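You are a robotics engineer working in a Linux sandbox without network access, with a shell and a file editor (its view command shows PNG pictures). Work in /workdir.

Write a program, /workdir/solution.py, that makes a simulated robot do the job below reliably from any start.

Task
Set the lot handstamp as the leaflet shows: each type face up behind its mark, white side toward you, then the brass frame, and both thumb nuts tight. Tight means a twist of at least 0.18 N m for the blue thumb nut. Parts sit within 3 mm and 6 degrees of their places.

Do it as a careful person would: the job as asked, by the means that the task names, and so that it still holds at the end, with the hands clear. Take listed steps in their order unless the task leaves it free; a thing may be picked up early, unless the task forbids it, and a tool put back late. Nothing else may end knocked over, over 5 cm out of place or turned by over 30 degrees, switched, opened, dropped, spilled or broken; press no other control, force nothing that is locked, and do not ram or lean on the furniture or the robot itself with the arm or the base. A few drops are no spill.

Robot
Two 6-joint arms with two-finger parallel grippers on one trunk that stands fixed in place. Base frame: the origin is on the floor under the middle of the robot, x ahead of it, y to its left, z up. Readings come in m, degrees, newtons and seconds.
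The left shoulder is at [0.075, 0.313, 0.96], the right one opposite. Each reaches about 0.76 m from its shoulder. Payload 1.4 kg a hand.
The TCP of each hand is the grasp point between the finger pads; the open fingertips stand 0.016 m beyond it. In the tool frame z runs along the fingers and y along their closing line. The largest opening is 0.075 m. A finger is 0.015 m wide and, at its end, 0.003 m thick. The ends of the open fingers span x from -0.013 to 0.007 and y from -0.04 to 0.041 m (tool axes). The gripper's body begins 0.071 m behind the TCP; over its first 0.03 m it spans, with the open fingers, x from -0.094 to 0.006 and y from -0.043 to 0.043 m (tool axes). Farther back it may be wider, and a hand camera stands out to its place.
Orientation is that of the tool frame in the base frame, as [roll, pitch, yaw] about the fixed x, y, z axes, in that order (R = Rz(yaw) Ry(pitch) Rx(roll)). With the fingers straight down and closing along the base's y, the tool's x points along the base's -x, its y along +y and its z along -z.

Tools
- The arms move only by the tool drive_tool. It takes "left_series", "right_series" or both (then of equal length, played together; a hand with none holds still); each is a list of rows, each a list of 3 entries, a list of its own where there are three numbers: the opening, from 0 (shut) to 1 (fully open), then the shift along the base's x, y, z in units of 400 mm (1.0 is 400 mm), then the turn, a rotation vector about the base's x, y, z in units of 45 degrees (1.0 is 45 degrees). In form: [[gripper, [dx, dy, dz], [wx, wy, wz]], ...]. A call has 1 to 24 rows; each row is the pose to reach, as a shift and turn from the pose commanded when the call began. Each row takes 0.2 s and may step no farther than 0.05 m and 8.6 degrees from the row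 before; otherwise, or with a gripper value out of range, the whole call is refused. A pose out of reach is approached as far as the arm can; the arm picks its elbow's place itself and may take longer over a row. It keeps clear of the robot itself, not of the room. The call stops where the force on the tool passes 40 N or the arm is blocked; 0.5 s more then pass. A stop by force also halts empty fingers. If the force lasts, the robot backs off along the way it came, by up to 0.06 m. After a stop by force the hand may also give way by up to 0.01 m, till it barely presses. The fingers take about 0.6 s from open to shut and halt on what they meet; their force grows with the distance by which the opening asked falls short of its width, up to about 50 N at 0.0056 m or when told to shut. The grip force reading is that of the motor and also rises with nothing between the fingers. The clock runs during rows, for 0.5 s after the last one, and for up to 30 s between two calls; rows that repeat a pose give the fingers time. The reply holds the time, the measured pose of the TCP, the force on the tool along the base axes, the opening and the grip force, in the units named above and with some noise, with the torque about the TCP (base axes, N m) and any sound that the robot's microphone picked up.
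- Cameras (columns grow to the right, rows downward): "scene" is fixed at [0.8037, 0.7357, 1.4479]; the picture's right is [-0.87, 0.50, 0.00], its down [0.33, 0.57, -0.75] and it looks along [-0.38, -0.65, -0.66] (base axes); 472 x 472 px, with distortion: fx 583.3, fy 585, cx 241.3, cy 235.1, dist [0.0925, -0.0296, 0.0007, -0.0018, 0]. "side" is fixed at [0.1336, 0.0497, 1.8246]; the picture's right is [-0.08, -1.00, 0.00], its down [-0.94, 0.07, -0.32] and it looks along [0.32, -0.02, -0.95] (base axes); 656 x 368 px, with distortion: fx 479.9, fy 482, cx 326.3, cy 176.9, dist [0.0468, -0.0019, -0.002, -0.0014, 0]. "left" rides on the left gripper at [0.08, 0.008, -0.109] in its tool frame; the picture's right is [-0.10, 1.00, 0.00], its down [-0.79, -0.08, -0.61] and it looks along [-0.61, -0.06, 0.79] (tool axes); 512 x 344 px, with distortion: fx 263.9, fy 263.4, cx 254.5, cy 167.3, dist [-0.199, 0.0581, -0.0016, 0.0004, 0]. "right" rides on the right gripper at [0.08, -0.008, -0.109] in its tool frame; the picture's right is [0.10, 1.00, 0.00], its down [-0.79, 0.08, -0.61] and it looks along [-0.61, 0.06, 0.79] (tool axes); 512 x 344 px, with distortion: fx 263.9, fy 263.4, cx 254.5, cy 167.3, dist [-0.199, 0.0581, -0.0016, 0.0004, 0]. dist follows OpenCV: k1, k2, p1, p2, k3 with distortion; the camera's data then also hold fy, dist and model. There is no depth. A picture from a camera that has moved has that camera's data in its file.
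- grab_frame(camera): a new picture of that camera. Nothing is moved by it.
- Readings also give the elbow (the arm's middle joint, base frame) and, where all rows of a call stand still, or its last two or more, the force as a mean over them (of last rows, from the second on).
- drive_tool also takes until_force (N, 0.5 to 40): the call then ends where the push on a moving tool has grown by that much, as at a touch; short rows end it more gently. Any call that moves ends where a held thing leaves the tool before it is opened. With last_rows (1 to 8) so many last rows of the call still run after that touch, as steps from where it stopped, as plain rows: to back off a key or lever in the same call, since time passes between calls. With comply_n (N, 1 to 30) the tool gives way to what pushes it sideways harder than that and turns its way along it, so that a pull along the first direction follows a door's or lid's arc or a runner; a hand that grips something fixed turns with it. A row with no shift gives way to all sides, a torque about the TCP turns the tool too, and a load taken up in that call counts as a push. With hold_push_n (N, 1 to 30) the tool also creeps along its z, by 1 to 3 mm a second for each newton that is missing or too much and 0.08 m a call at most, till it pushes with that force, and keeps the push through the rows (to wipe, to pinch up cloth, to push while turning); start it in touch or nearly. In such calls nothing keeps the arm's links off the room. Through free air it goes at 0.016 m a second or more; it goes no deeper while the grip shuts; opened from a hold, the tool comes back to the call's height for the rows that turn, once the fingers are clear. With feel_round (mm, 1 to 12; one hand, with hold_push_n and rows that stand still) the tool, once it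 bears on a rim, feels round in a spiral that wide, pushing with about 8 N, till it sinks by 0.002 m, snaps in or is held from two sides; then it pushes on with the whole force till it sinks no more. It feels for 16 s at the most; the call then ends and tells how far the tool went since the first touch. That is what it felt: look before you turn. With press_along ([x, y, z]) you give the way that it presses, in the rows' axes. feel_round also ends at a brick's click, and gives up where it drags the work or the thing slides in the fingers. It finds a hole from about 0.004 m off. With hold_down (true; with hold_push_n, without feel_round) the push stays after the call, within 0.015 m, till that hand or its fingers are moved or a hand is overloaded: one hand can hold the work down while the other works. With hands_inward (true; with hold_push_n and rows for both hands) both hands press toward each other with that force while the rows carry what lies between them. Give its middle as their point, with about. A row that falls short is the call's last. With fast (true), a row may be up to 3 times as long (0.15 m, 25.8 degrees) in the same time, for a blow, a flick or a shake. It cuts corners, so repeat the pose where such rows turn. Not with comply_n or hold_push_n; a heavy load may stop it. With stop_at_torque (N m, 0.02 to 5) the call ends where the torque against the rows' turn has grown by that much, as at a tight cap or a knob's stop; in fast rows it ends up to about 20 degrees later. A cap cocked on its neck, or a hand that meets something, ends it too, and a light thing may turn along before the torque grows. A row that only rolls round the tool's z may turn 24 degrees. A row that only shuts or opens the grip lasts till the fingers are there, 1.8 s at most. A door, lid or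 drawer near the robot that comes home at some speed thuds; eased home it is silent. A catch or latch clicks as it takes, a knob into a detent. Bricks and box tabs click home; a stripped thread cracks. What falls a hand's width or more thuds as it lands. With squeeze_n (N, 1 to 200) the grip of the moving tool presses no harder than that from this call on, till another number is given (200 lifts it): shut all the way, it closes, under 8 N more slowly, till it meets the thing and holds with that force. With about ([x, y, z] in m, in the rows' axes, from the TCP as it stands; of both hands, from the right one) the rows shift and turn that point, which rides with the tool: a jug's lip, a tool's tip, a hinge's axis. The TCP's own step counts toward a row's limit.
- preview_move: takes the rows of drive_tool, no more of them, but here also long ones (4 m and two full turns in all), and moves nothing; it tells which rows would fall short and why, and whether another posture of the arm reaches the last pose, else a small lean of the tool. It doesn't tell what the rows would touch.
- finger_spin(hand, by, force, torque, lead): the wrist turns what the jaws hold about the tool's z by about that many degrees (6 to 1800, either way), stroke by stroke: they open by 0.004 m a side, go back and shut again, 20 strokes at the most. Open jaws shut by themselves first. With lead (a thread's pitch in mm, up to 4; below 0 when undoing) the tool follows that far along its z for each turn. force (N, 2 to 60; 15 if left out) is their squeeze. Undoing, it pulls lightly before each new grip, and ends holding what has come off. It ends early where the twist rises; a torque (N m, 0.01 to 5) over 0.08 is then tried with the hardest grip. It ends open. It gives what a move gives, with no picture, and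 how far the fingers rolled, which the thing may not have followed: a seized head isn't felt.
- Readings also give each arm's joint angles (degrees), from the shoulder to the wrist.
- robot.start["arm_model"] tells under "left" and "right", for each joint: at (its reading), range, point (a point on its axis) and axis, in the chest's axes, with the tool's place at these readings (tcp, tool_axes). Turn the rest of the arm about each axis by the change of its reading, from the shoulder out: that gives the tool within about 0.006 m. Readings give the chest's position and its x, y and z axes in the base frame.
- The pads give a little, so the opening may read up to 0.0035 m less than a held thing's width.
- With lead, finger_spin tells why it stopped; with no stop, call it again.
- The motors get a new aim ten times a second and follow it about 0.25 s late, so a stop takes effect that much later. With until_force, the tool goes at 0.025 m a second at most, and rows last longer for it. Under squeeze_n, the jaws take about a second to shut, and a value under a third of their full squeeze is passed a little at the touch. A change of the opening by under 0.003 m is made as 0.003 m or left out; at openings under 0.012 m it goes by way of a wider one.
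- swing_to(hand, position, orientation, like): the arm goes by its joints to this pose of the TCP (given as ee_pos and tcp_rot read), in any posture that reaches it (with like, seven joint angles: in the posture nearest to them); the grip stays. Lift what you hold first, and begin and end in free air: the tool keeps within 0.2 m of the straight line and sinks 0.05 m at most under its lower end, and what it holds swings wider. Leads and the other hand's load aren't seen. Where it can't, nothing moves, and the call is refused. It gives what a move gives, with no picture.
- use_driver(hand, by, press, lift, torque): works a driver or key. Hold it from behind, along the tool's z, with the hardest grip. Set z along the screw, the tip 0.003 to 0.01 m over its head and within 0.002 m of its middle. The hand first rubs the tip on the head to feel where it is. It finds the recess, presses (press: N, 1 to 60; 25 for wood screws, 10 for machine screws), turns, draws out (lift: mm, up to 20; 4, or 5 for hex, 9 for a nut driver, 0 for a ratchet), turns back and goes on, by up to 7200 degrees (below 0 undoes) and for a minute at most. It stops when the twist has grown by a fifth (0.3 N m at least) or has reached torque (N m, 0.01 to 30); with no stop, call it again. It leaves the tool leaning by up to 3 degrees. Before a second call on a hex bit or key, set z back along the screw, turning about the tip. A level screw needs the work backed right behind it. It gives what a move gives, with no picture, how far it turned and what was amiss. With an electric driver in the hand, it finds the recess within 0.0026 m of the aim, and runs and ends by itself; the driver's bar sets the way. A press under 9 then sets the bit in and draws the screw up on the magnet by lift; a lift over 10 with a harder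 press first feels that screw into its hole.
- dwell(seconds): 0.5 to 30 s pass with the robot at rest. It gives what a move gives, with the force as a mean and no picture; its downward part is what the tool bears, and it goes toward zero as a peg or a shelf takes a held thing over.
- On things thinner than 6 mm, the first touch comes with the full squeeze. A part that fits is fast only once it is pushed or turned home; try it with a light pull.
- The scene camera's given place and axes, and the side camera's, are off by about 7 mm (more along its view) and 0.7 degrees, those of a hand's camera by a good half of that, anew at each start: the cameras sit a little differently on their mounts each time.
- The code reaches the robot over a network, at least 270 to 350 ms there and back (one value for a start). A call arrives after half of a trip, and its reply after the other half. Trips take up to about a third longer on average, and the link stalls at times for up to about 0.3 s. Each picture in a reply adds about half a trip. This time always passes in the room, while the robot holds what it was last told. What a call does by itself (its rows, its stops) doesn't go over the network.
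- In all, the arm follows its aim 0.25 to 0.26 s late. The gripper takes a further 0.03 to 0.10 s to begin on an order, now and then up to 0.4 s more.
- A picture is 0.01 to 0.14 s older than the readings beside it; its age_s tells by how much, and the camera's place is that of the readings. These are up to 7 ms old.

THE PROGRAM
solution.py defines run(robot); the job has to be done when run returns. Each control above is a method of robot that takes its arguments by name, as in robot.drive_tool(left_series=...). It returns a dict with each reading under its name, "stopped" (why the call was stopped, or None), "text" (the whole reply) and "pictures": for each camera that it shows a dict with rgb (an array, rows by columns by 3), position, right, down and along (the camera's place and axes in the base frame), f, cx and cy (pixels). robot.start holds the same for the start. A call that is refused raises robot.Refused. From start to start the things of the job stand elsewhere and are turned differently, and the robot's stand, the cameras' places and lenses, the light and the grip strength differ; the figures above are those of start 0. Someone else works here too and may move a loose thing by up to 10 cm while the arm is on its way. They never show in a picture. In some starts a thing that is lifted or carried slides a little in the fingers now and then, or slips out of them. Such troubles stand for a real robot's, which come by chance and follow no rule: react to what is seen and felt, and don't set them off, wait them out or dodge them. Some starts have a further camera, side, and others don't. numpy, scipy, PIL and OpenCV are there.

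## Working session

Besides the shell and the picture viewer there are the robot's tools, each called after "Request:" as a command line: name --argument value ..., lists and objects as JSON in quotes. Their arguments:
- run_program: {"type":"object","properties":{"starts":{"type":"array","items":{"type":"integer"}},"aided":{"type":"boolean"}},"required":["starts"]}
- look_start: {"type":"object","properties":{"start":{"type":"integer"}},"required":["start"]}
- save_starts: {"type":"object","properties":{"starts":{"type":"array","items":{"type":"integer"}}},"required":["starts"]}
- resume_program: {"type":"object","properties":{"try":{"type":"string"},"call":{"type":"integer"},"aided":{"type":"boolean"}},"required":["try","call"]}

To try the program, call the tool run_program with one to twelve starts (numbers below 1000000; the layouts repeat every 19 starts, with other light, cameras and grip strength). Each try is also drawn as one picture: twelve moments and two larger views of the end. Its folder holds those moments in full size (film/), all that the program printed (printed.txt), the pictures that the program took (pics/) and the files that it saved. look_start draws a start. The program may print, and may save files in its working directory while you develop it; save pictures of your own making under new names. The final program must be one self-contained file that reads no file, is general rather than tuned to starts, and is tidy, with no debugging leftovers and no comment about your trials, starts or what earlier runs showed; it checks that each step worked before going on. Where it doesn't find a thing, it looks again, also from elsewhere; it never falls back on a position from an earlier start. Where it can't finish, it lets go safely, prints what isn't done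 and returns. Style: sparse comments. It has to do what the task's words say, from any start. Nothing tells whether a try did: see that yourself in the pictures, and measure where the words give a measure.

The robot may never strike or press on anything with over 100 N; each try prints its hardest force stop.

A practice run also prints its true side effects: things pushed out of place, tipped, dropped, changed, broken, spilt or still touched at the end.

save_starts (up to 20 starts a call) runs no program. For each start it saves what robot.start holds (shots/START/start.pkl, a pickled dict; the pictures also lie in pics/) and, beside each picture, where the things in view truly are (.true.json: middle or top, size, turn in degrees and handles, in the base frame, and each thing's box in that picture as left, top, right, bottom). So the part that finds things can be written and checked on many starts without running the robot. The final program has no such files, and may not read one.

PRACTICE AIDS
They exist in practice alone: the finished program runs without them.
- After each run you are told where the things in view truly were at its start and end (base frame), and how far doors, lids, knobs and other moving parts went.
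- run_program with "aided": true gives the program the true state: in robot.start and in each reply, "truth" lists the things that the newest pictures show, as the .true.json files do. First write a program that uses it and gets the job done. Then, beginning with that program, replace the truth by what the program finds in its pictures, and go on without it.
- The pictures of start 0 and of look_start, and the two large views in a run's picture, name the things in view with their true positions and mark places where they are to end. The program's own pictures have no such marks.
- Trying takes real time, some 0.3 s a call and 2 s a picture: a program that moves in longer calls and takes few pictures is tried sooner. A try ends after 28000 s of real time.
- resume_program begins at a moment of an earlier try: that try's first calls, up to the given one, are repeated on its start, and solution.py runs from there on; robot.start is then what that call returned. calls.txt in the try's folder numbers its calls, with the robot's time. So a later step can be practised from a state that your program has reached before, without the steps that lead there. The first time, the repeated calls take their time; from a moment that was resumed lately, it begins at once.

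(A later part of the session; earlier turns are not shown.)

Request:
run_program --starts '[1026,1027,1029,1030,1032,1034,1036,1038,1039,1041]'

```text
start 1026: the program ran to its end; ended at 1572 s after 737 calls; force stops 0; side effects: none; picture: runs/074_start1026/film.png
truly, at the start (base frame, m): figure nine type middle [0.483, 0.405, 0.74], turned -90.0 degrees; figure two type middle [0.483, 0.317, 0.74], turned -90.0 degrees; letter l type middle [0.483, 0.273, 0.74], turned -90.0 degrees; figure three type middle [0.545, 0.361, 0.74], turned -90.0 degrees; figure seven type middle [0.545, 0.317, 0.74], turned -90.0 degrees; figure four type middle [0.545, 0.273, 0.74], turned -90.0 degrees; letter t type middle [0.483, -0.161, 0.74], turned -90.0 degrees; letter o type middle [0.483, -0.205, 0.74], turned -90.0 degrees; brass clamp frame middle [0.643, -0.113, 0.738], turned -90.0 degrees; blue thumb nut middle [0.553, -0.095, 0.728], turned -90.0 degrees; blue thumb nut middle [0.553, -0.165, 0.728], turned -90.0 degrees; packing carton front flap middle [0.57, 0.565, 0.87], turned to 6.0 degrees (shut -90.0, open 60.0); letter e type middle [0.483, 0.361, 0.74], turned -90.0 degrees; figure five type middle [0.545, 0.405, 0.74], turned -90.0 degrees; packing carton right flap middle [0.63, 0.48, 0.866], turned to 5.0 degrees (shut -90.0, open 60.0); figure one type middle [0.483, -0.117, 0.74], turned -90.0 degrees
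truly, at the end (base frame, m): figure nine type middle [0.528, 0.134, 0.756], turned -91.0 degrees; figure two type middle [0.528, 0.12, 0.756], turned -91.0 degrees; letter l type middle [0.528, 0.05, 0.756], turned -90.0 degrees; figure three type middle [0.529, 0.148, 0.756], turned -91.0 degrees; figure seven type middle [0.528, 0.106, 0.756], turned -91.0 degrees; figure four type middle [0.528, 0.091, 0.756], turned -90.0 degrees; letter t type middle [0.528, 0.078, 0.756], turned -90.0 degrees; letter o type middle [0.528, 0.064, 0.756], turned -90.0 degrees; brass clamp frame middle [0.528, 0.1, 0.752], turned -91.0 degrees; blue thumb nut middle [0.529, 0.194, 0.762], turned -97.0 degrees; blue thumb nut middle [0.528, 0.006, 0.762], turned -120.0 degrees; letter e type middle [0.483, 0.361, 0.74], turned -90.0 degrees; packing carton front flap middle [0.57, 0.565, 0.87], turned to 6.0 degrees (shut -90.0, open 60.0); figure five type middle [0.545, 0.405, 0.74], turned -90.0 degrees; packing carton right flap middle [0.63, 0.48, 0.866], turned to 5.0 degrees (shut -90.0, open 60.0); packing carton left flap middle [0.63, 0.65, 0.866], turned to 7.0 degrees (shut -90.0, open 60.0)
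truly, parts that move: packing carton front flap turns from -90 (shut) to 60 (open) degrees: 6 at the start, 6 to 6 on the way, 6 at the end; packing carton right flap turns from -90 (shut) to 60 (open) degrees: 5 at the start, 5 to 5 on the way, 5 at the end; packing carton left flap turns from -90 (shut) to 60 (open) degrees: 7 at the start, 7 to 7 on the way, 7 at the end
Trouble: stopped in row 10 (right hand): the held thing left the tool; the commanded pose is now the measured one
The handstamp is set.

start 1027: the program ran to its end; ended at 1488 s after 672 calls; force stops 0; side effects: none; picture: runs/074_start1027/film.png
truly, at the start (base frame, m): figure nine type middle [0.483, 0.205, 0.74], turned -90.0 degrees; figure two type middle [0.483, 0.117, 0.74], turned -90.0 degrees; letter l type middle [0.483, 0.073, 0.74], turned -90.0 degrees; figure three type middle [0.545, 0.161, 0.74], turned -90.0 degrees; figure seven type middle [0.545, 0.117, 0.74], turned -90.0 degrees; figure four type middle [0.545, 0.073, 0.74], turned -90.0 degrees; letter t type middle [0.483, -0.361, 0.74], turned -90.0 degrees; letter o type middle [0.483, -0.405, 0.74], turned -90.0 degrees; brass clamp frame middle [0.643, -0.313, 0.738], turned -90.0 degrees; blue thumb nut middle [0.546, -0.281, 0.728], turned 78.0 degrees; blue thumb nut middle [0.553, -0.365, 0.728], turned -90.0 degrees; packing carton front flap middle [0.57, 0.365, 0.87], turned to 6.0 degrees (shut -90.0, open 60.0); packing carton left flap middle [0.63, 0.45, 0.866], turned to 7.0 degrees (shut -90.0, open 60.0); dispatch card middle [0.53, 0.6, 0.71], turned -87.0 degrees; packing carton right flap middle [0.63, 0.28, 0.866], turned to 5.0 degrees (shut -90.0, open 60.0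); packing carton middle [0.63, 0.365, 0.773], turned -90.0 degrees
truly, at the end (base frame, m): figure nine type middle [0.528, -0.065, 0.756], turned -91.0 degrees; figure two type middle [0.528, -0.079, 0.756], turned -91.0 degrees; letter l type middle [0.528, -0.148, 0.756], turned -90.0 degrees; figure three type middle [0.528, -0.051, 0.756], turned -91.0 degrees; figure seven type middle [0.528, -0.093, 0.756], turned -91.0 degrees; figure four type middle [0.528, -0.106, 0.756], turned -91.0 degrees; letter t type middle [0.528, -0.121, 0.756], turned -90.0 degrees; letter o type middle [0.528, -0.135, 0.756], turned -90.0 degrees; brass clamp frame middle [0.528, -0.099, 0.752], turned -91.0 degrees; blue thumb nut middle [0.529, -0.005, 0.762], turned -156.0 degrees; blue thumb nut middle [0.528, -0.193, 0.762], turned -133.0 degrees; packing carton front flap middle [0.57, 0.365, 0.87], turned to 6.0 degrees (shut -90.0, open 60.0); figure one type middle [0.483, -0.317, 0.74], turned -90.0 degrees; letter f type middle [0.483, -0.273, 0.74], turned -90.0 degrees; dispatch card middle [0.53, 0.6, 0.71], turned -87.0 degrees; packing carton left flap middle [0.63, 0.45, 0.866], turned to 7.0 degrees (shut -90.0, open 60.0)
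truly, parts that move: packing carton front flap turns from -90 (shut) to 60 (open) degrees: 6 at the start, 6 to 6 on the way, 6 at the end; packing carton left flap turns from -90 (shut) to 60 (open) degrees: 7 at the start, 7 to 7 on the way, 7 at the end; packing carton right flap turns from -90 (shut) to 60 (open) degrees: 5 at the start, 5 to 5 on the way, 5 at the end
The handstamp is set.

start 1029: the program ran to its end; ended at 1579 s after 760 calls; force stops 0; side effects: none; picture: runs/074_start1029/film.png
truly, at the start (base frame, m): figure nine type middle [0.483, 0.405, 0.74], turned -90.0 degrees; figure two type middle [0.483, 0.317, 0.74], turned -90.0 degrees; letter l type middle [0.483, 0.273, 0.74], turned -90.0 degrees; figure three type middle [0.545, 0.361, 0.74], turned -90.0 degrees; figure seven type middle [0.545, 0.317, 0.74], turned -90.0 degrees; figure four type middle [0.545, 0.273, 0.74], turned -90.0 degrees; letter t type middle [0.483, -0.161, 0.74], turned -90.0 degrees; letter o type middle [0.484, -0.216, 0.74], turned -27.0 degrees; brass clamp frame middle [0.643, -0.113, 0.738], turned -90.0 degrees; blue thumb nut middle [0.553, -0.095, 0.728], turned -90.0 degrees; blue thumb nut middle [0.553, -0.165, 0.728], turned -90.0 degrees; packing carton front flap middle [0.57, 0.565, 0.87], turned to 6.0 degrees (shut -90.0, open 60.0); letter e type middle [0.483, 0.361, 0.74], turned -90.0 degrees; packing carton left flap middle [0.63, 0.65, 0.866], turned to 7.0 degrees (shut -90.0, open 60.0); packing carton right flap middle [0.63, 0.48, 0.866], turned to 5.0 degrees (shut -90.0, open 60.0); figure five type middle [0.545, 0.405, 0.74], turned -90.0 degrees
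truly, at the end (base frame, m): figure nine type middle [0.528, 0.134, 0.756], turned -90.0 degrees; figure two type middle [0.528, 0.12, 0.756], turned -90.0 degrees; letter l type middle [0.528, 0.05, 0.756], turned -90.0 degrees; figure three type middle [0.528, 0.148, 0.756], turned -90.0 degrees; figure seven type middle [0.528, 0.106, 0.756], turned -91.0 degrees; figure four type middle [0.528, 0.092, 0.756], turned -90.0 degrees; letter t type middle [0.528, 0.078, 0.756], turned -90.0 degrees; letter o type middle [0.528, 0.064, 0.756], turned -90.0 degrees; brass clamp frame middle [0.527, 0.1, 0.752], turned -90.0 degrees; blue thumb nut middle [0.529, 0.194, 0.762], turned -97.0 degrees; blue thumb nut middle [0.528, 0.006, 0.762], turned -173.0 degrees; letter e type middle [0.483, 0.361, 0.74], turned -90.0 degrees; packing carton front flap middle [0.57, 0.565, 0.87], turned to 6.0 degrees (shut -90.0, open 60.0); figure five type middle [0.545, 0.405, 0.74], turned -90.0 degrees; packing carton right flap middle [0.63, 0.48, 0.866], turned to 5.0 degrees (shut -90.0, open 60.0); packing carton left flap middle [0.63, 0.65, 0.866], turned to 7.0 degrees (shut -90.0, open 60.0)
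truly, parts that move: packing carton front flap turns from -90 (shut) to 60 (open) degrees: 6 at the start, 6 to 6 on the way, 6 at the end; packing carton left flap turns from -90 (shut) to 60 (open) degrees: 7 at the start, 7 to 7 on the way, 7 at the end; packing carton right flap turns from -90 (shut) to 60 (open) degrees: 5 at the start, 5 to 5 on the way, 5 at the end
The handstamp is set.

start 1030: the program ran to its end; ended at 1675 s after 838 calls; force stops 0; side effects: none; picture: runs/074_start1030/film.png
truly, at the start (base frame, m): figure nine type middle [0.383, 0.255, 0.74], turned -90.0 degrees; figure two type middle [0.383, 0.167, 0.74], turned -90.0 degrees; letter l type middle [0.383, 0.123, 0.74], turned -90.0 degrees; figure three type middle [0.445, 0.211, 0.74], turned -90.0 degrees; figure seven type middle [0.445, 0.167, 0.74], turned -90.0 degrees; figure four type middle [0.451, 0.103, 0.74], turned 6.0 degrees; letter t type middle [0.383, -0.311, 0.74], turned -90.0 degrees; letter o type middle [0.383, -0.355, 0.74], turned -90.0 degrees; brass clamp frame middle [0.543, -0.263, 0.738], turned -90.0 degrees; blue thumb nut middle [0.453, -0.245, 0.728], turned -90.0 degrees; blue thumb nut middle [0.472, -0.317, 0.728], turned 123.0 degrees; letter f type middle [0.383, -0.223, 0.74], turned -90.0 degrees; figure one type middle [0.383, -0.267, 0.74], turned -90.0 degrees; packing carton front flap middle [0.47, 0.415, 0.87], turned to 6.0 degrees (shut -90.0, open 60.0); handstamp block middle [0.428, -0.05, 0.744], turned -90.0 degrees; packing carton left flap middle [0.53, 0.5, 0.866], turned to 7.0 degrees (shut -90.0, open 60.0)
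truly, at the end (base frame, m): figure nine type middle [0.428, -0.014, 0.756], turned -90.0 degrees; figure two type middle [0.428, -0.028, 0.756], turned -90.0 degrees; letter l type middle [0.427, -0.098, 0.756], turned -90.0 degrees; figure three type middle [0.428, 0.0, 0.756], turned -90.0 degrees; figure seven type middle [0.428, -0.043, 0.756], turned -90.0 degrees; figure four type middle [0.428, -0.056, 0.756], turned -90.0 degrees; letter t type middle [0.428, -0.07, 0.756], turned -90.0 degrees; letter o type middle [0.427, -0.084, 0.756], turned -90.0 degrees; brass clamp frame middle [0.427, -0.05, 0.752], turned -90.0 degrees; blue thumb nut middle [0.428, 0.045, 0.762], turned -63.0 degrees; blue thumb nut middle [0.427, -0.143, 0.762], turned -100.0 degrees; packing carton front flap middle [0.47, 0.415, 0.87], turned to 6.0 degrees (shut -90.0, open 60.0); packing carton left flap middle [0.53, 0.5, 0.866], turned to 7.0 degrees (shut -90.0, open 60.0); figure one type middle [0.383, -0.267, 0.74], turned -90.0 degrees; packing carton right flap middle [0.53, 0.33, 0.866], turned to 5.0 degrees (shut -90.0, open 60.0); dispatch card middle [0.43, 0.65, 0.71], turned -87.0 degrees
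truly, parts that move: packing carton front flap turns from -90 (shut) to 60 (open) degrees: 6 at the start, 6 to 6 on the way, 6 at the end; packing carton left flap turns from -90 (shut) to 60 (open) degrees: 7 at the start, 7 to 7 on the way, 7 at the end; packing carton right flap turns from -90 (shut) to 60 (open) degrees: 5 at the start, 5 to 5 on the way, 5 at the end; packing carton back flap turns from -90 (shut) to 60 (open) degrees: 4 at the start, 4 to 4 on the way, 4 at the end
The handstamp is set.

start 1032: the program ran to its end; ended at 1688 s after 864 calls; force stops 0; side effects: none; picture: runs/074_start1032/film.png
truly, at the start (base frame, m): figure nine type middle [0.383, 0.205, 0.74], turned -90.0 degrees; figure two type middle [0.383, 0.117, 0.74], turned -90.0 degrees; letter l type middle [0.383, 0.073, 0.74], turned -90.0 degrees; figure three type middle [0.445, 0.161, 0.74], turned -90.0 degrees; figure seven type middle [0.445, 0.117, 0.74], turned -90.0 degrees; figure four type middle [0.445, 0.073, 0.74], turned -90.0 degrees; letter t type middle [0.383, -0.361, 0.74], turned -90.0 degrees; letter o type middle [0.383, -0.405, 0.74], turned -90.0 degrees; brass clamp frame middle [0.543, -0.313, 0.738], turned -90.0 degrees; blue thumb nut middle [0.453, -0.295, 0.728], turned -90.0 degrees; blue thumb nut middle [0.453, -0.365, 0.728], turned -90.0 degrees; packing carton front flap middle [0.47, 0.365, 0.87], turned to 6.0 degrees (shut -90.0, open 60.0); letter f type middle [0.383, -0.273, 0.74], turned -90.0 degrees; figure one type middle [0.383, -0.317, 0.74], turned -90.0 degrees; packing carton left flap middle [0.53, 0.45, 0.866], turned to 7.0 degrees (shut -90.0, open 60.0); packing carton right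 flap middle [0.53, 0.28, 0.866], turned to 5.0 degrees (shut -90.0, open 60.0)
truly, at the end (base frame, m): figure nine type middle [0.428, -0.064, 0.756], turned -90.0 degrees; figure two type middle [0.427, -0.078, 0.756], turned -90.0 degrees; letter l type middle [0.427, -0.148, 0.756], turned -90.0 degrees; figure three type middle [0.428, -0.05, 0.756], turned -90.0 degrees; figure seven type middle [0.427, -0.092, 0.756], turned -90.0 degrees; figure four type middle [0.427, -0.106, 0.756], turned -89.0 degrees; letter t type middle [0.427, -0.12, 0.756], turned -90.0 degrees; letter o type middle [0.427, -0.134, 0.756], turned -90.0 degrees; brass clamp frame middle [0.427, -0.1, 0.752], turned -90.0 degrees; blue thumb nut middle [0.428, -0.005, 0.762], turned -102.0 degrees; blue thumb nut middle [0.427, -0.193, 0.762], turned -33.0 degrees; packing carton front flap middle [0.47, 0.365, 0.87], turned to 6.0 degrees (shut -90.0, open 60.0); figure one type middle [0.382, -0.317, 0.74], turned -90.0 degrees; packing carton left flap middle [0.53, 0.45, 0.866], turned to 7.0 degrees (shut -90.0, open 60.0); dispatch card middle [0.43, 0.6, 0.71], turned -87.0 degrees; letter f type middle [0.383, -0.273, 0.74], turned -90.0 degrees
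truly, parts that move: packing carton front flap turns from -90 (shut) to 60 (open) degrees: 6 at the start, 6 to 6 on the way, 6 at the end; packing carton left flap turns from -90 (shut) to 60 (open) degrees: 7 at the start, 7 to 7 on the way, 7 at the end; packing carton right flap turns from -90 (shut) to 60 (open) degrees: 5 at the start, 5 to 5 on the way, 5 at the end; packing carton back flap turns from -90 (shut) to 60 (open) degrees: 4 at the start, 4 to 4 on the way, 4 at the end
Trouble: stopped in row 14 (left hand): the held thing left the tool; the commanded pose is now the measured one
The handstamp is set.

start 1034: the program ran to its end; ended at 1499 s after 744 calls; force stops 0; side effects: none; picture: runs/074_start1034/film.png
truly, at the start (base frame, m): figure nine type middle [0.43, 0.369, 0.74], turned 12.0 degrees; figure two type middle [0.433, 0.267, 0.74], turned -90.0 degrees; letter l type middle [0.433, 0.223, 0.74], turned -90.0 degrees; figure three type middle [0.495, 0.311, 0.74], turned -90.0 degrees; figure seven type middle [0.495, 0.267, 0.74], turned -90.0 degrees; figure four type middle [0.495, 0.223, 0.74], turned -90.0 degrees; letter t type middle [0.433, -0.211, 0.74], turned -90.0 degrees; letter o type middle [0.433, -0.255, 0.74], turned -90.0 degrees; brass clamp frame middle [0.593, -0.163, 0.738], turned -90.0 degrees; blue thumb nut middle [0.503, -0.145, 0.728], turned -90.0 degrees; blue thumb nut middle [0.514, -0.21, 0.728], turned -145.0 degrees; packing carton front flap middle [0.52, 0.515, 0.87], turned to 6.0 degrees (shut -90.0, open 60.0); packing carton right flap middle [0.58, 0.43, 0.866], turned to 5.0 degrees (shut -90.0, open 60.0); letter e type middle [0.433, 0.311, 0.74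], turned -90.0 degrees; packing carton left flap middle [0.58, 0.6, 0.866], turned to 7.0 degrees (shut -90.0, open 60.0); figure five type middle [0.495, 0.355, 0.74], turned -90.0 degrees
truly, at the end (base frame, m): figure nine type middle [0.478, 0.086, 0.756], turned -91.0 degrees; figure two type middle [0.478, 0.072, 0.756], turned -91.0 degrees; letter l type middle [0.477, 0.001, 0.756], turned -89.0 degrees; figure three type middle [0.478, 0.1, 0.756], turned -91.0 degrees; figure seven type middle [0.478, 0.058, 0.756], turned -91.0 degrees; figure four type middle [0.478, 0.044, 0.756], turned -90.0 degrees; letter t type middle [0.478, 0.03, 0.756], turned -90.0 degrees; letter o type middle [0.477, 0.015, 0.756], turned -89.0 degrees; brass clamp frame middle [0.477, 0.05, 0.752], turned -90.0 degrees; blue thumb nut middle [0.478, 0.145, 0.762], turned 171.0 degrees; blue thumb nut middle [0.477, -0.043, 0.762], turned -114.0 degrees; packing carton front flap middle [0.52, 0.515, 0.87], turned to 6.0 degrees (shut -90.0, open 60.0); letter e type middle [0.433, 0.311, 0.74], turned -90.0 degrees; packing carton right flap middle [0.58, 0.43, 0.866], turned to 5.0 degrees (shut -90.0, open 60.0); figure five type middle [0.495, 0.355, 0.74], turned -90.0 degrees; packing carton left flap middle [0.58, 0.6, 0.866], turned to 7.0 degrees (shut -90.0, open 60.0)
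truly, parts that move: packing carton front flap turns from -90 (shut) to 60 (open) degrees: 6 at the start, 6 to 6 on the way, 6 at the end; packing carton right flap turns from -90 (shut) to 60 (open) degrees: 5 at the start, 5 to 5 on the way, 5 at the end; packing carton left flap turns from -90 (shut) to 60 (open) degrees: 7 at the start, 7 to 7 on the way, 7 at the end
The handstamp is set.

start 1036: the program ran to its end; ended at 1554 s after 763 calls; force stops 0; side effects: none; picture: runs/074_start1036/film.png
truly, at the start (base frame, m): figure nine type middle [0.383, 0.305, 0.74], turned -90.0 degrees; figure two type middle [0.383, 0.217, 0.74], turned -90.0 degrees; letter l type middle [0.383, 0.173, 0.74], turned -90.0 degrees; figure three type middle [0.445, 0.261, 0.74], turned -90.0 degrees; figure seven type middle [0.445, 0.217, 0.74], turned -90.0 degrees; figure four type middle [0.445, 0.173, 0.74], turned -90.0 degrees; letter t type middle [0.383, -0.261, 0.74], turned -90.0 degrees; letter o type middle [0.383, -0.305, 0.74], turned -90.0 degrees; brass clamp frame middle [0.543, -0.213, 0.738], turned -90.0 degrees; blue thumb nut middle [0.448, -0.176, 0.728], turned 29.0 degrees; blue thumb nut middle [0.453, -0.265, 0.728], turned -90.0 degrees; letter f type middle [0.383, -0.173, 0.74], turned -90.0 degrees; figure one type middle [0.383, -0.217, 0.74], turned -90.0 degrees; stamp leaflet middle [0.56, 0.118, 0.867], turned -90.0 degrees; letter e type middle [0.383, 0.261, 0.74], turned -90.0 degrees; handstamp block middle [0.428, 0.0, 0.744], turned -90.0 degrees
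truly, at the end (base frame, m): figure nine type middle [0.428, 0.035, 0.756], turned -90.0 degrees; figure two type middle [0.428, 0.022, 0.756], turned -90.0 degrees; letter l type middle [0.427, -0.049, 0.756], turned -90.0 degrees; figure three type middle [0.428, 0.049, 0.756], turned -90.0 degrees; figure seven type middle [0.428, 0.007, 0.756], turned -90.0 degrees; figure four type middle [0.428, -0.007, 0.756], turned -90.0 degrees; letter t type middle [0.427, -0.021, 0.756], turned -90.0 degrees; letter o type middle [0.427, -0.035, 0.756], turned -90.0 degrees; brass clamp frame middle [0.427, 0.0, 0.752], turned -90.0 degrees; blue thumb nut middle [0.429, 0.095, 0.762], turned -153.0 degrees; blue thumb nut middle [0.427, -0.093, 0.762], turned -160.0 degrees; packing carton front flap middle [0.47, 0.465, 0.87], turned to 6.0 degrees (shut -90.0, open 60.0); packing carton left flap middle [0.53, 0.55, 0.866], turned to 7.0 degrees (shut -90.0, open 60.0); packing carton right flap middle [0.53, 0.38, 0.866], turned to 5.0 degrees (shut -90.0, open 60.0); letter e type middle [0.383, 0.261, 0.74], turned -90.0 degrees; figure five type middle [0.445, 0.305, 0.74], turned -90.0 degrees
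truly, parts that move: packing carton right flap turns from -90 (shut) to 60 (open) degrees: 5 at the start, 5 to 5 on the way, 5 at the end; packing carton front flap turns from -90 (shut) to 60 (open) degrees: 6 at the start, 6 to 6 on the way, 6 at the end; packing carton left flap turns from -90 (shut) to 60 (open) degrees: 7 at the start, 7 to 7 on the way, 7 at the end
The handstamp is set.

start 1038: the program ran to its end; ended at 1748 s after 774 calls; force stops 0; side effects: none; picture: runs/074_start1038/film.png
truly, at the start (base frame, m): figure nine type middle [0.483, 0.305, 0.74], turned -90.0 degrees; figure two type middle [0.483, 0.217, 0.74], turned -90.0 degrees; letter l type middle [0.483, 0.173, 0.74], turned -90.0 degrees; figure three type middle [0.545, 0.261, 0.74], turned -90.0 degrees; figure seven type middle [0.545, 0.217, 0.74], turned -90.0 degrees; figure four type middle [0.545, 0.173, 0.74], turned -90.0 degrees; letter t type middle [0.483, -0.261, 0.74], turned -90.0 degrees; letter o type middle [0.483, -0.305, 0.74], turned -90.0 degrees; brass clamp frame middle [0.643, -0.213, 0.738], turned -90.0 degrees; blue thumb nut middle [0.553, -0.195, 0.728], turned -90.0 degrees; blue thumb nut middle [0.553, -0.265, 0.728], turned -90.0 degrees; packing carton front flap middle [0.57, 0.465, 0.87], turned to 6.0 degrees (shut -90.0, open 60.0); packing carton left flap middle [0.63, 0.55, 0.866], turned to 7.0 degrees (shut -90.0, open 60.0); packing carton right flap middle [0.63, 0.38, 0.866], turned to 5.0 degrees (shut -90.0, open 60.0); letter e type middle [0.483, 0.261, 0.74], turned -90.0 degrees; figure five type middle [0.545, 0.305, 0.74], turned -90.0 degrees
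truly, at the end (base frame, m): figure nine type middle [0.528, 0.034, 0.756], turned -90.0 degrees; figure two type middle [0.528, 0.02, 0.756], turned -90.0 degrees; letter l type middle [0.527, -0.05, 0.756], turned -90.0 degrees; figure three type middle [0.528, 0.048, 0.756], turned -90.0 degrees; figure seven type middle [0.528, 0.007, 0.756], turned -90.0 degrees; figure four type middle [0.528, -0.008, 0.756], turned -89.0 degrees; letter t type middle [0.528, -0.022, 0.756], turned -89.0 degrees; letter o type middle [0.528, -0.036, 0.756], turned -90.0 degrees; brass clamp frame middle [0.527, -0.001, 0.752], turned -90.0 degrees; blue thumb nut middle [0.529, 0.094, 0.762], turned -104.0 degrees; blue thumb nut middle [0.528, -0.094, 0.762], turned 29.0 degrees; packing carton front flap middle [0.57, 0.465, 0.87], turned to 6.0 degrees (shut -90.0, open 60.0); letter e type middle [0.483, 0.261, 0.74], turned -90.0 degrees; figure one type middle [0.483, -0.217, 0.74], turned -90.0 degrees; figure five type middle [0.545, 0.305, 0.74], turned -90.0 degrees; packing carton left flap middle [0.63, 0.55, 0.866], turned to 7.0 degrees (shut -90.0, open 60.0)
truly, parts that move: packing carton front flap turns from -90 (shut) to 60 (open) degrees: 6 at the start, 6 to 6 on the way, 6 at the end; packing carton left flap turns from -90 (shut) to 60 (open) degrees: 7 at the start, 7 to 7 on the way, 7 at the end; packing carton right flap turns from -90 (shut) to 60 (open) degrees: 5 at the start, 5 to 5 on the way, 5 at the end
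The handstamp is set.

start 1039: the program ran to its end; ended at 1801 s after 904 calls; force stops 0; side effects: none; picture: runs/074_start1039/film.png
truly, at the start (base frame, m): figure nine type middle [0.483, 0.355, 0.74], turned -90.0 degrees; figure two type middle [0.483, 0.267, 0.74], turned -90.0 degrees; letter l type middle [0.483, 0.223, 0.74], turned -90.0 degrees; figure three type middle [0.545, 0.311, 0.74], turned -90.0 degrees; figure seven type middle [0.545, 0.267, 0.74], turned -90.0 degrees; figure four type middle [0.545, 0.223, 0.74], turned -90.0 degrees; letter t type middle [0.483, -0.211, 0.74], turned -90.0 degrees; letter o type middle [0.483, -0.264, 0.74], turned 34.0 degrees; brass clamp frame middle [0.643, -0.163, 0.738], turned -90.0 degrees; blue thumb nut middle [0.54, -0.156, 0.728], turned -29.0 degrees; blue thumb nut middle [0.553, -0.215, 0.728], turned -90.0 degrees; packing carton front flap middle [0.57, 0.515, 0.87], turned to 6.0 degrees (shut -90.0, open 60.0); packing carton left flap middle [0.63, 0.6, 0.866], turned to 7.0 degrees (shut -90.0, open 60.0); packing carton right flap middle [0.63, 0.43, 0.866], turned to 5.0 degrees (shut -90.0, open 60.0); letter e type middle [0.483, 0.311, 0.74], turned -90.0 degrees; figure five type middle [0.545, 0.355, 0.74], turned -90.0 degrees
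truly, at the end (base frame, m): figure nine type middle [0.528, 0.084, 0.756], turned -90.0 degrees; figure two type middle [0.528, 0.07, 0.756], turned -90.0 degrees; letter l type middle [0.527, 0.0, 0.756], turned -90.0 degrees; figure three type middle [0.528, 0.098, 0.756], turned -90.0 degrees; figure seven type middle [0.528, 0.056, 0.756], turned -90.0 degrees; figure four type middle [0.528, 0.041, 0.756], turned -90.0 degrees; letter t type middle [0.528, 0.028, 0.756], turned -90.0 degrees; letter o type middle [0.527, 0.014, 0.756], turned -90.0 degrees; brass clamp frame middle [0.527, 0.05, 0.752], turned -90.0 degrees; blue thumb nut middle [0.529, 0.144, 0.762], turned 54.0 degrees; blue thumb nut middle [0.528, -0.044, 0.762], turned 151.0 degrees; packing carton front flap middle [0.57, 0.515, 0.87], turned to 6.0 degrees (shut -90.0, open 60.0); letter e type middle [0.483, 0.311, 0.74], turned -90.0 degrees; figure five type middle [0.545, 0.355, 0.74], turned -90.0 degrees; packing carton right flap middle [0.63, 0.43, 0.866], turned to 5.0 degrees (shut -90.0, open 60.0); packing carton left flap middle [0.63, 0.6, 0.866], turned to 7.0 degrees (shut -90.0, open 60.0)
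truly, parts that move: packing carton front flap turns from -90 (shut) to 60 (open) degrees: 6 at the start, 6 to 6 on the way, 6 at the end; packing carton left flap turns from -90 (shut) to 60 (open) degrees: 7 at the start, 7 to 7 on the way, 7 at the end; packing carton right flap turns from -90 (shut) to 60 (open) degrees: 5 at the start, 5 to 5 on the way, 5 at the end
The handstamp is set.

start 1041: the program ran to its end; ended at 1461 s after 702 calls; force stops 0; side effects: none; picture: runs/074_start1041/film.png
truly, at the start (base frame, m): figure nine type middle [0.433, 0.305, 0.74], turned -90.0 degrees; figure two type middle [0.433, 0.217, 0.74], turned -90.0 degrees; letter l type middle [0.433, 0.173, 0.74], turned -90.0 degrees; figure three type middle [0.495, 0.261, 0.74], turned -90.0 degrees; figure seven type middle [0.495, 0.217, 0.74], turned -90.0 degrees; figure four type middle [0.495, 0.173, 0.74], turned -90.0 degrees; letter t type middle [0.433, -0.261, 0.74], turned -90.0 degrees; letter o type middle [0.433, -0.305, 0.74], turned -90.0 degrees; brass clamp frame middle [0.593, -0.213, 0.738], turned -90.0 degrees; blue thumb nut middle [0.503, -0.195, 0.728], turned -90.0 degrees; blue thumb nut middle [0.503, -0.265, 0.728], turned -90.0 degrees; letter e type middle [0.433, 0.261, 0.74], turned -90.0 degrees; stamp leaflet middle [0.61, 0.118, 0.867], turned -90.0 degrees; figure five type middle [0.495, 0.305, 0.74], turned -90.0 degrees; handstamp block middle [0.478, 0.0, 0.744], turned -90.0 degrees; packing carton right flap middle [0.58, 0.38, 0.866], turned to 5.0 degrees (shut -90.0, open 60.0)
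truly, at the end (base frame, m): figure nine type middle [0.478, 0.036, 0.756], turned -90.0 degrees; figure two type middle [0.478, 0.022, 0.756], turned -90.0 degrees; letter l type middle [0.478, -0.048, 0.756], turned -89.0 degrees; figure three type middle [0.478, 0.05, 0.756], turned -90.0 degrees; figure seven type middle [0.478, 0.009, 0.756], turned -90.0 degrees; figure four type middle [0.478, -0.007, 0.756], turned -90.0 degrees; letter t type middle [0.478, -0.021, 0.756], turned -89.0 degrees; letter o type middle [0.478, -0.035, 0.756], turned -89.0 degrees; brass clamp frame middle [0.477, 0.0, 0.752], turned -90.0 degrees; blue thumb nut middle [0.479, 0.095, 0.762], turned 108.0 degrees; blue thumb nut middle [0.478, -0.093, 0.762], turned -98.0 degrees; packing carton front flap middle [0.52, 0.465, 0.87], turned to 6.0 degrees (shut -90.0, open 60.0); packing carton left flap middle [0.58, 0.55, 0.866], turned to 7.0 degrees (shut -90.0, open 60.0); letter e type middle [0.433, 0.261, 0.74], turned -90.0 degrees; packing carton right flap middle [0.58, 0.38, 0.866], turned to 5.0 degrees (shut -90.0, open 60.0); figure five type middle [0.495, 0.305, 0.74], turned -90.0 degrees
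truly, parts that move: packing carton right flap turns from -90 (shut) to 60 (open) degrees: 5 at the start, 5 to 5 on the way, 5 at the end; packing carton front flap turns from -90 (shut) to 60 (open) degrees: 6 at the start, 6 to 6 on the way, 6 at the end; packing carton left flap turns from -90 (shut) to 60 (open) degrees: 7 at the start, 7 to 7 on the way, 7 at the end
The handstamp is set.
```

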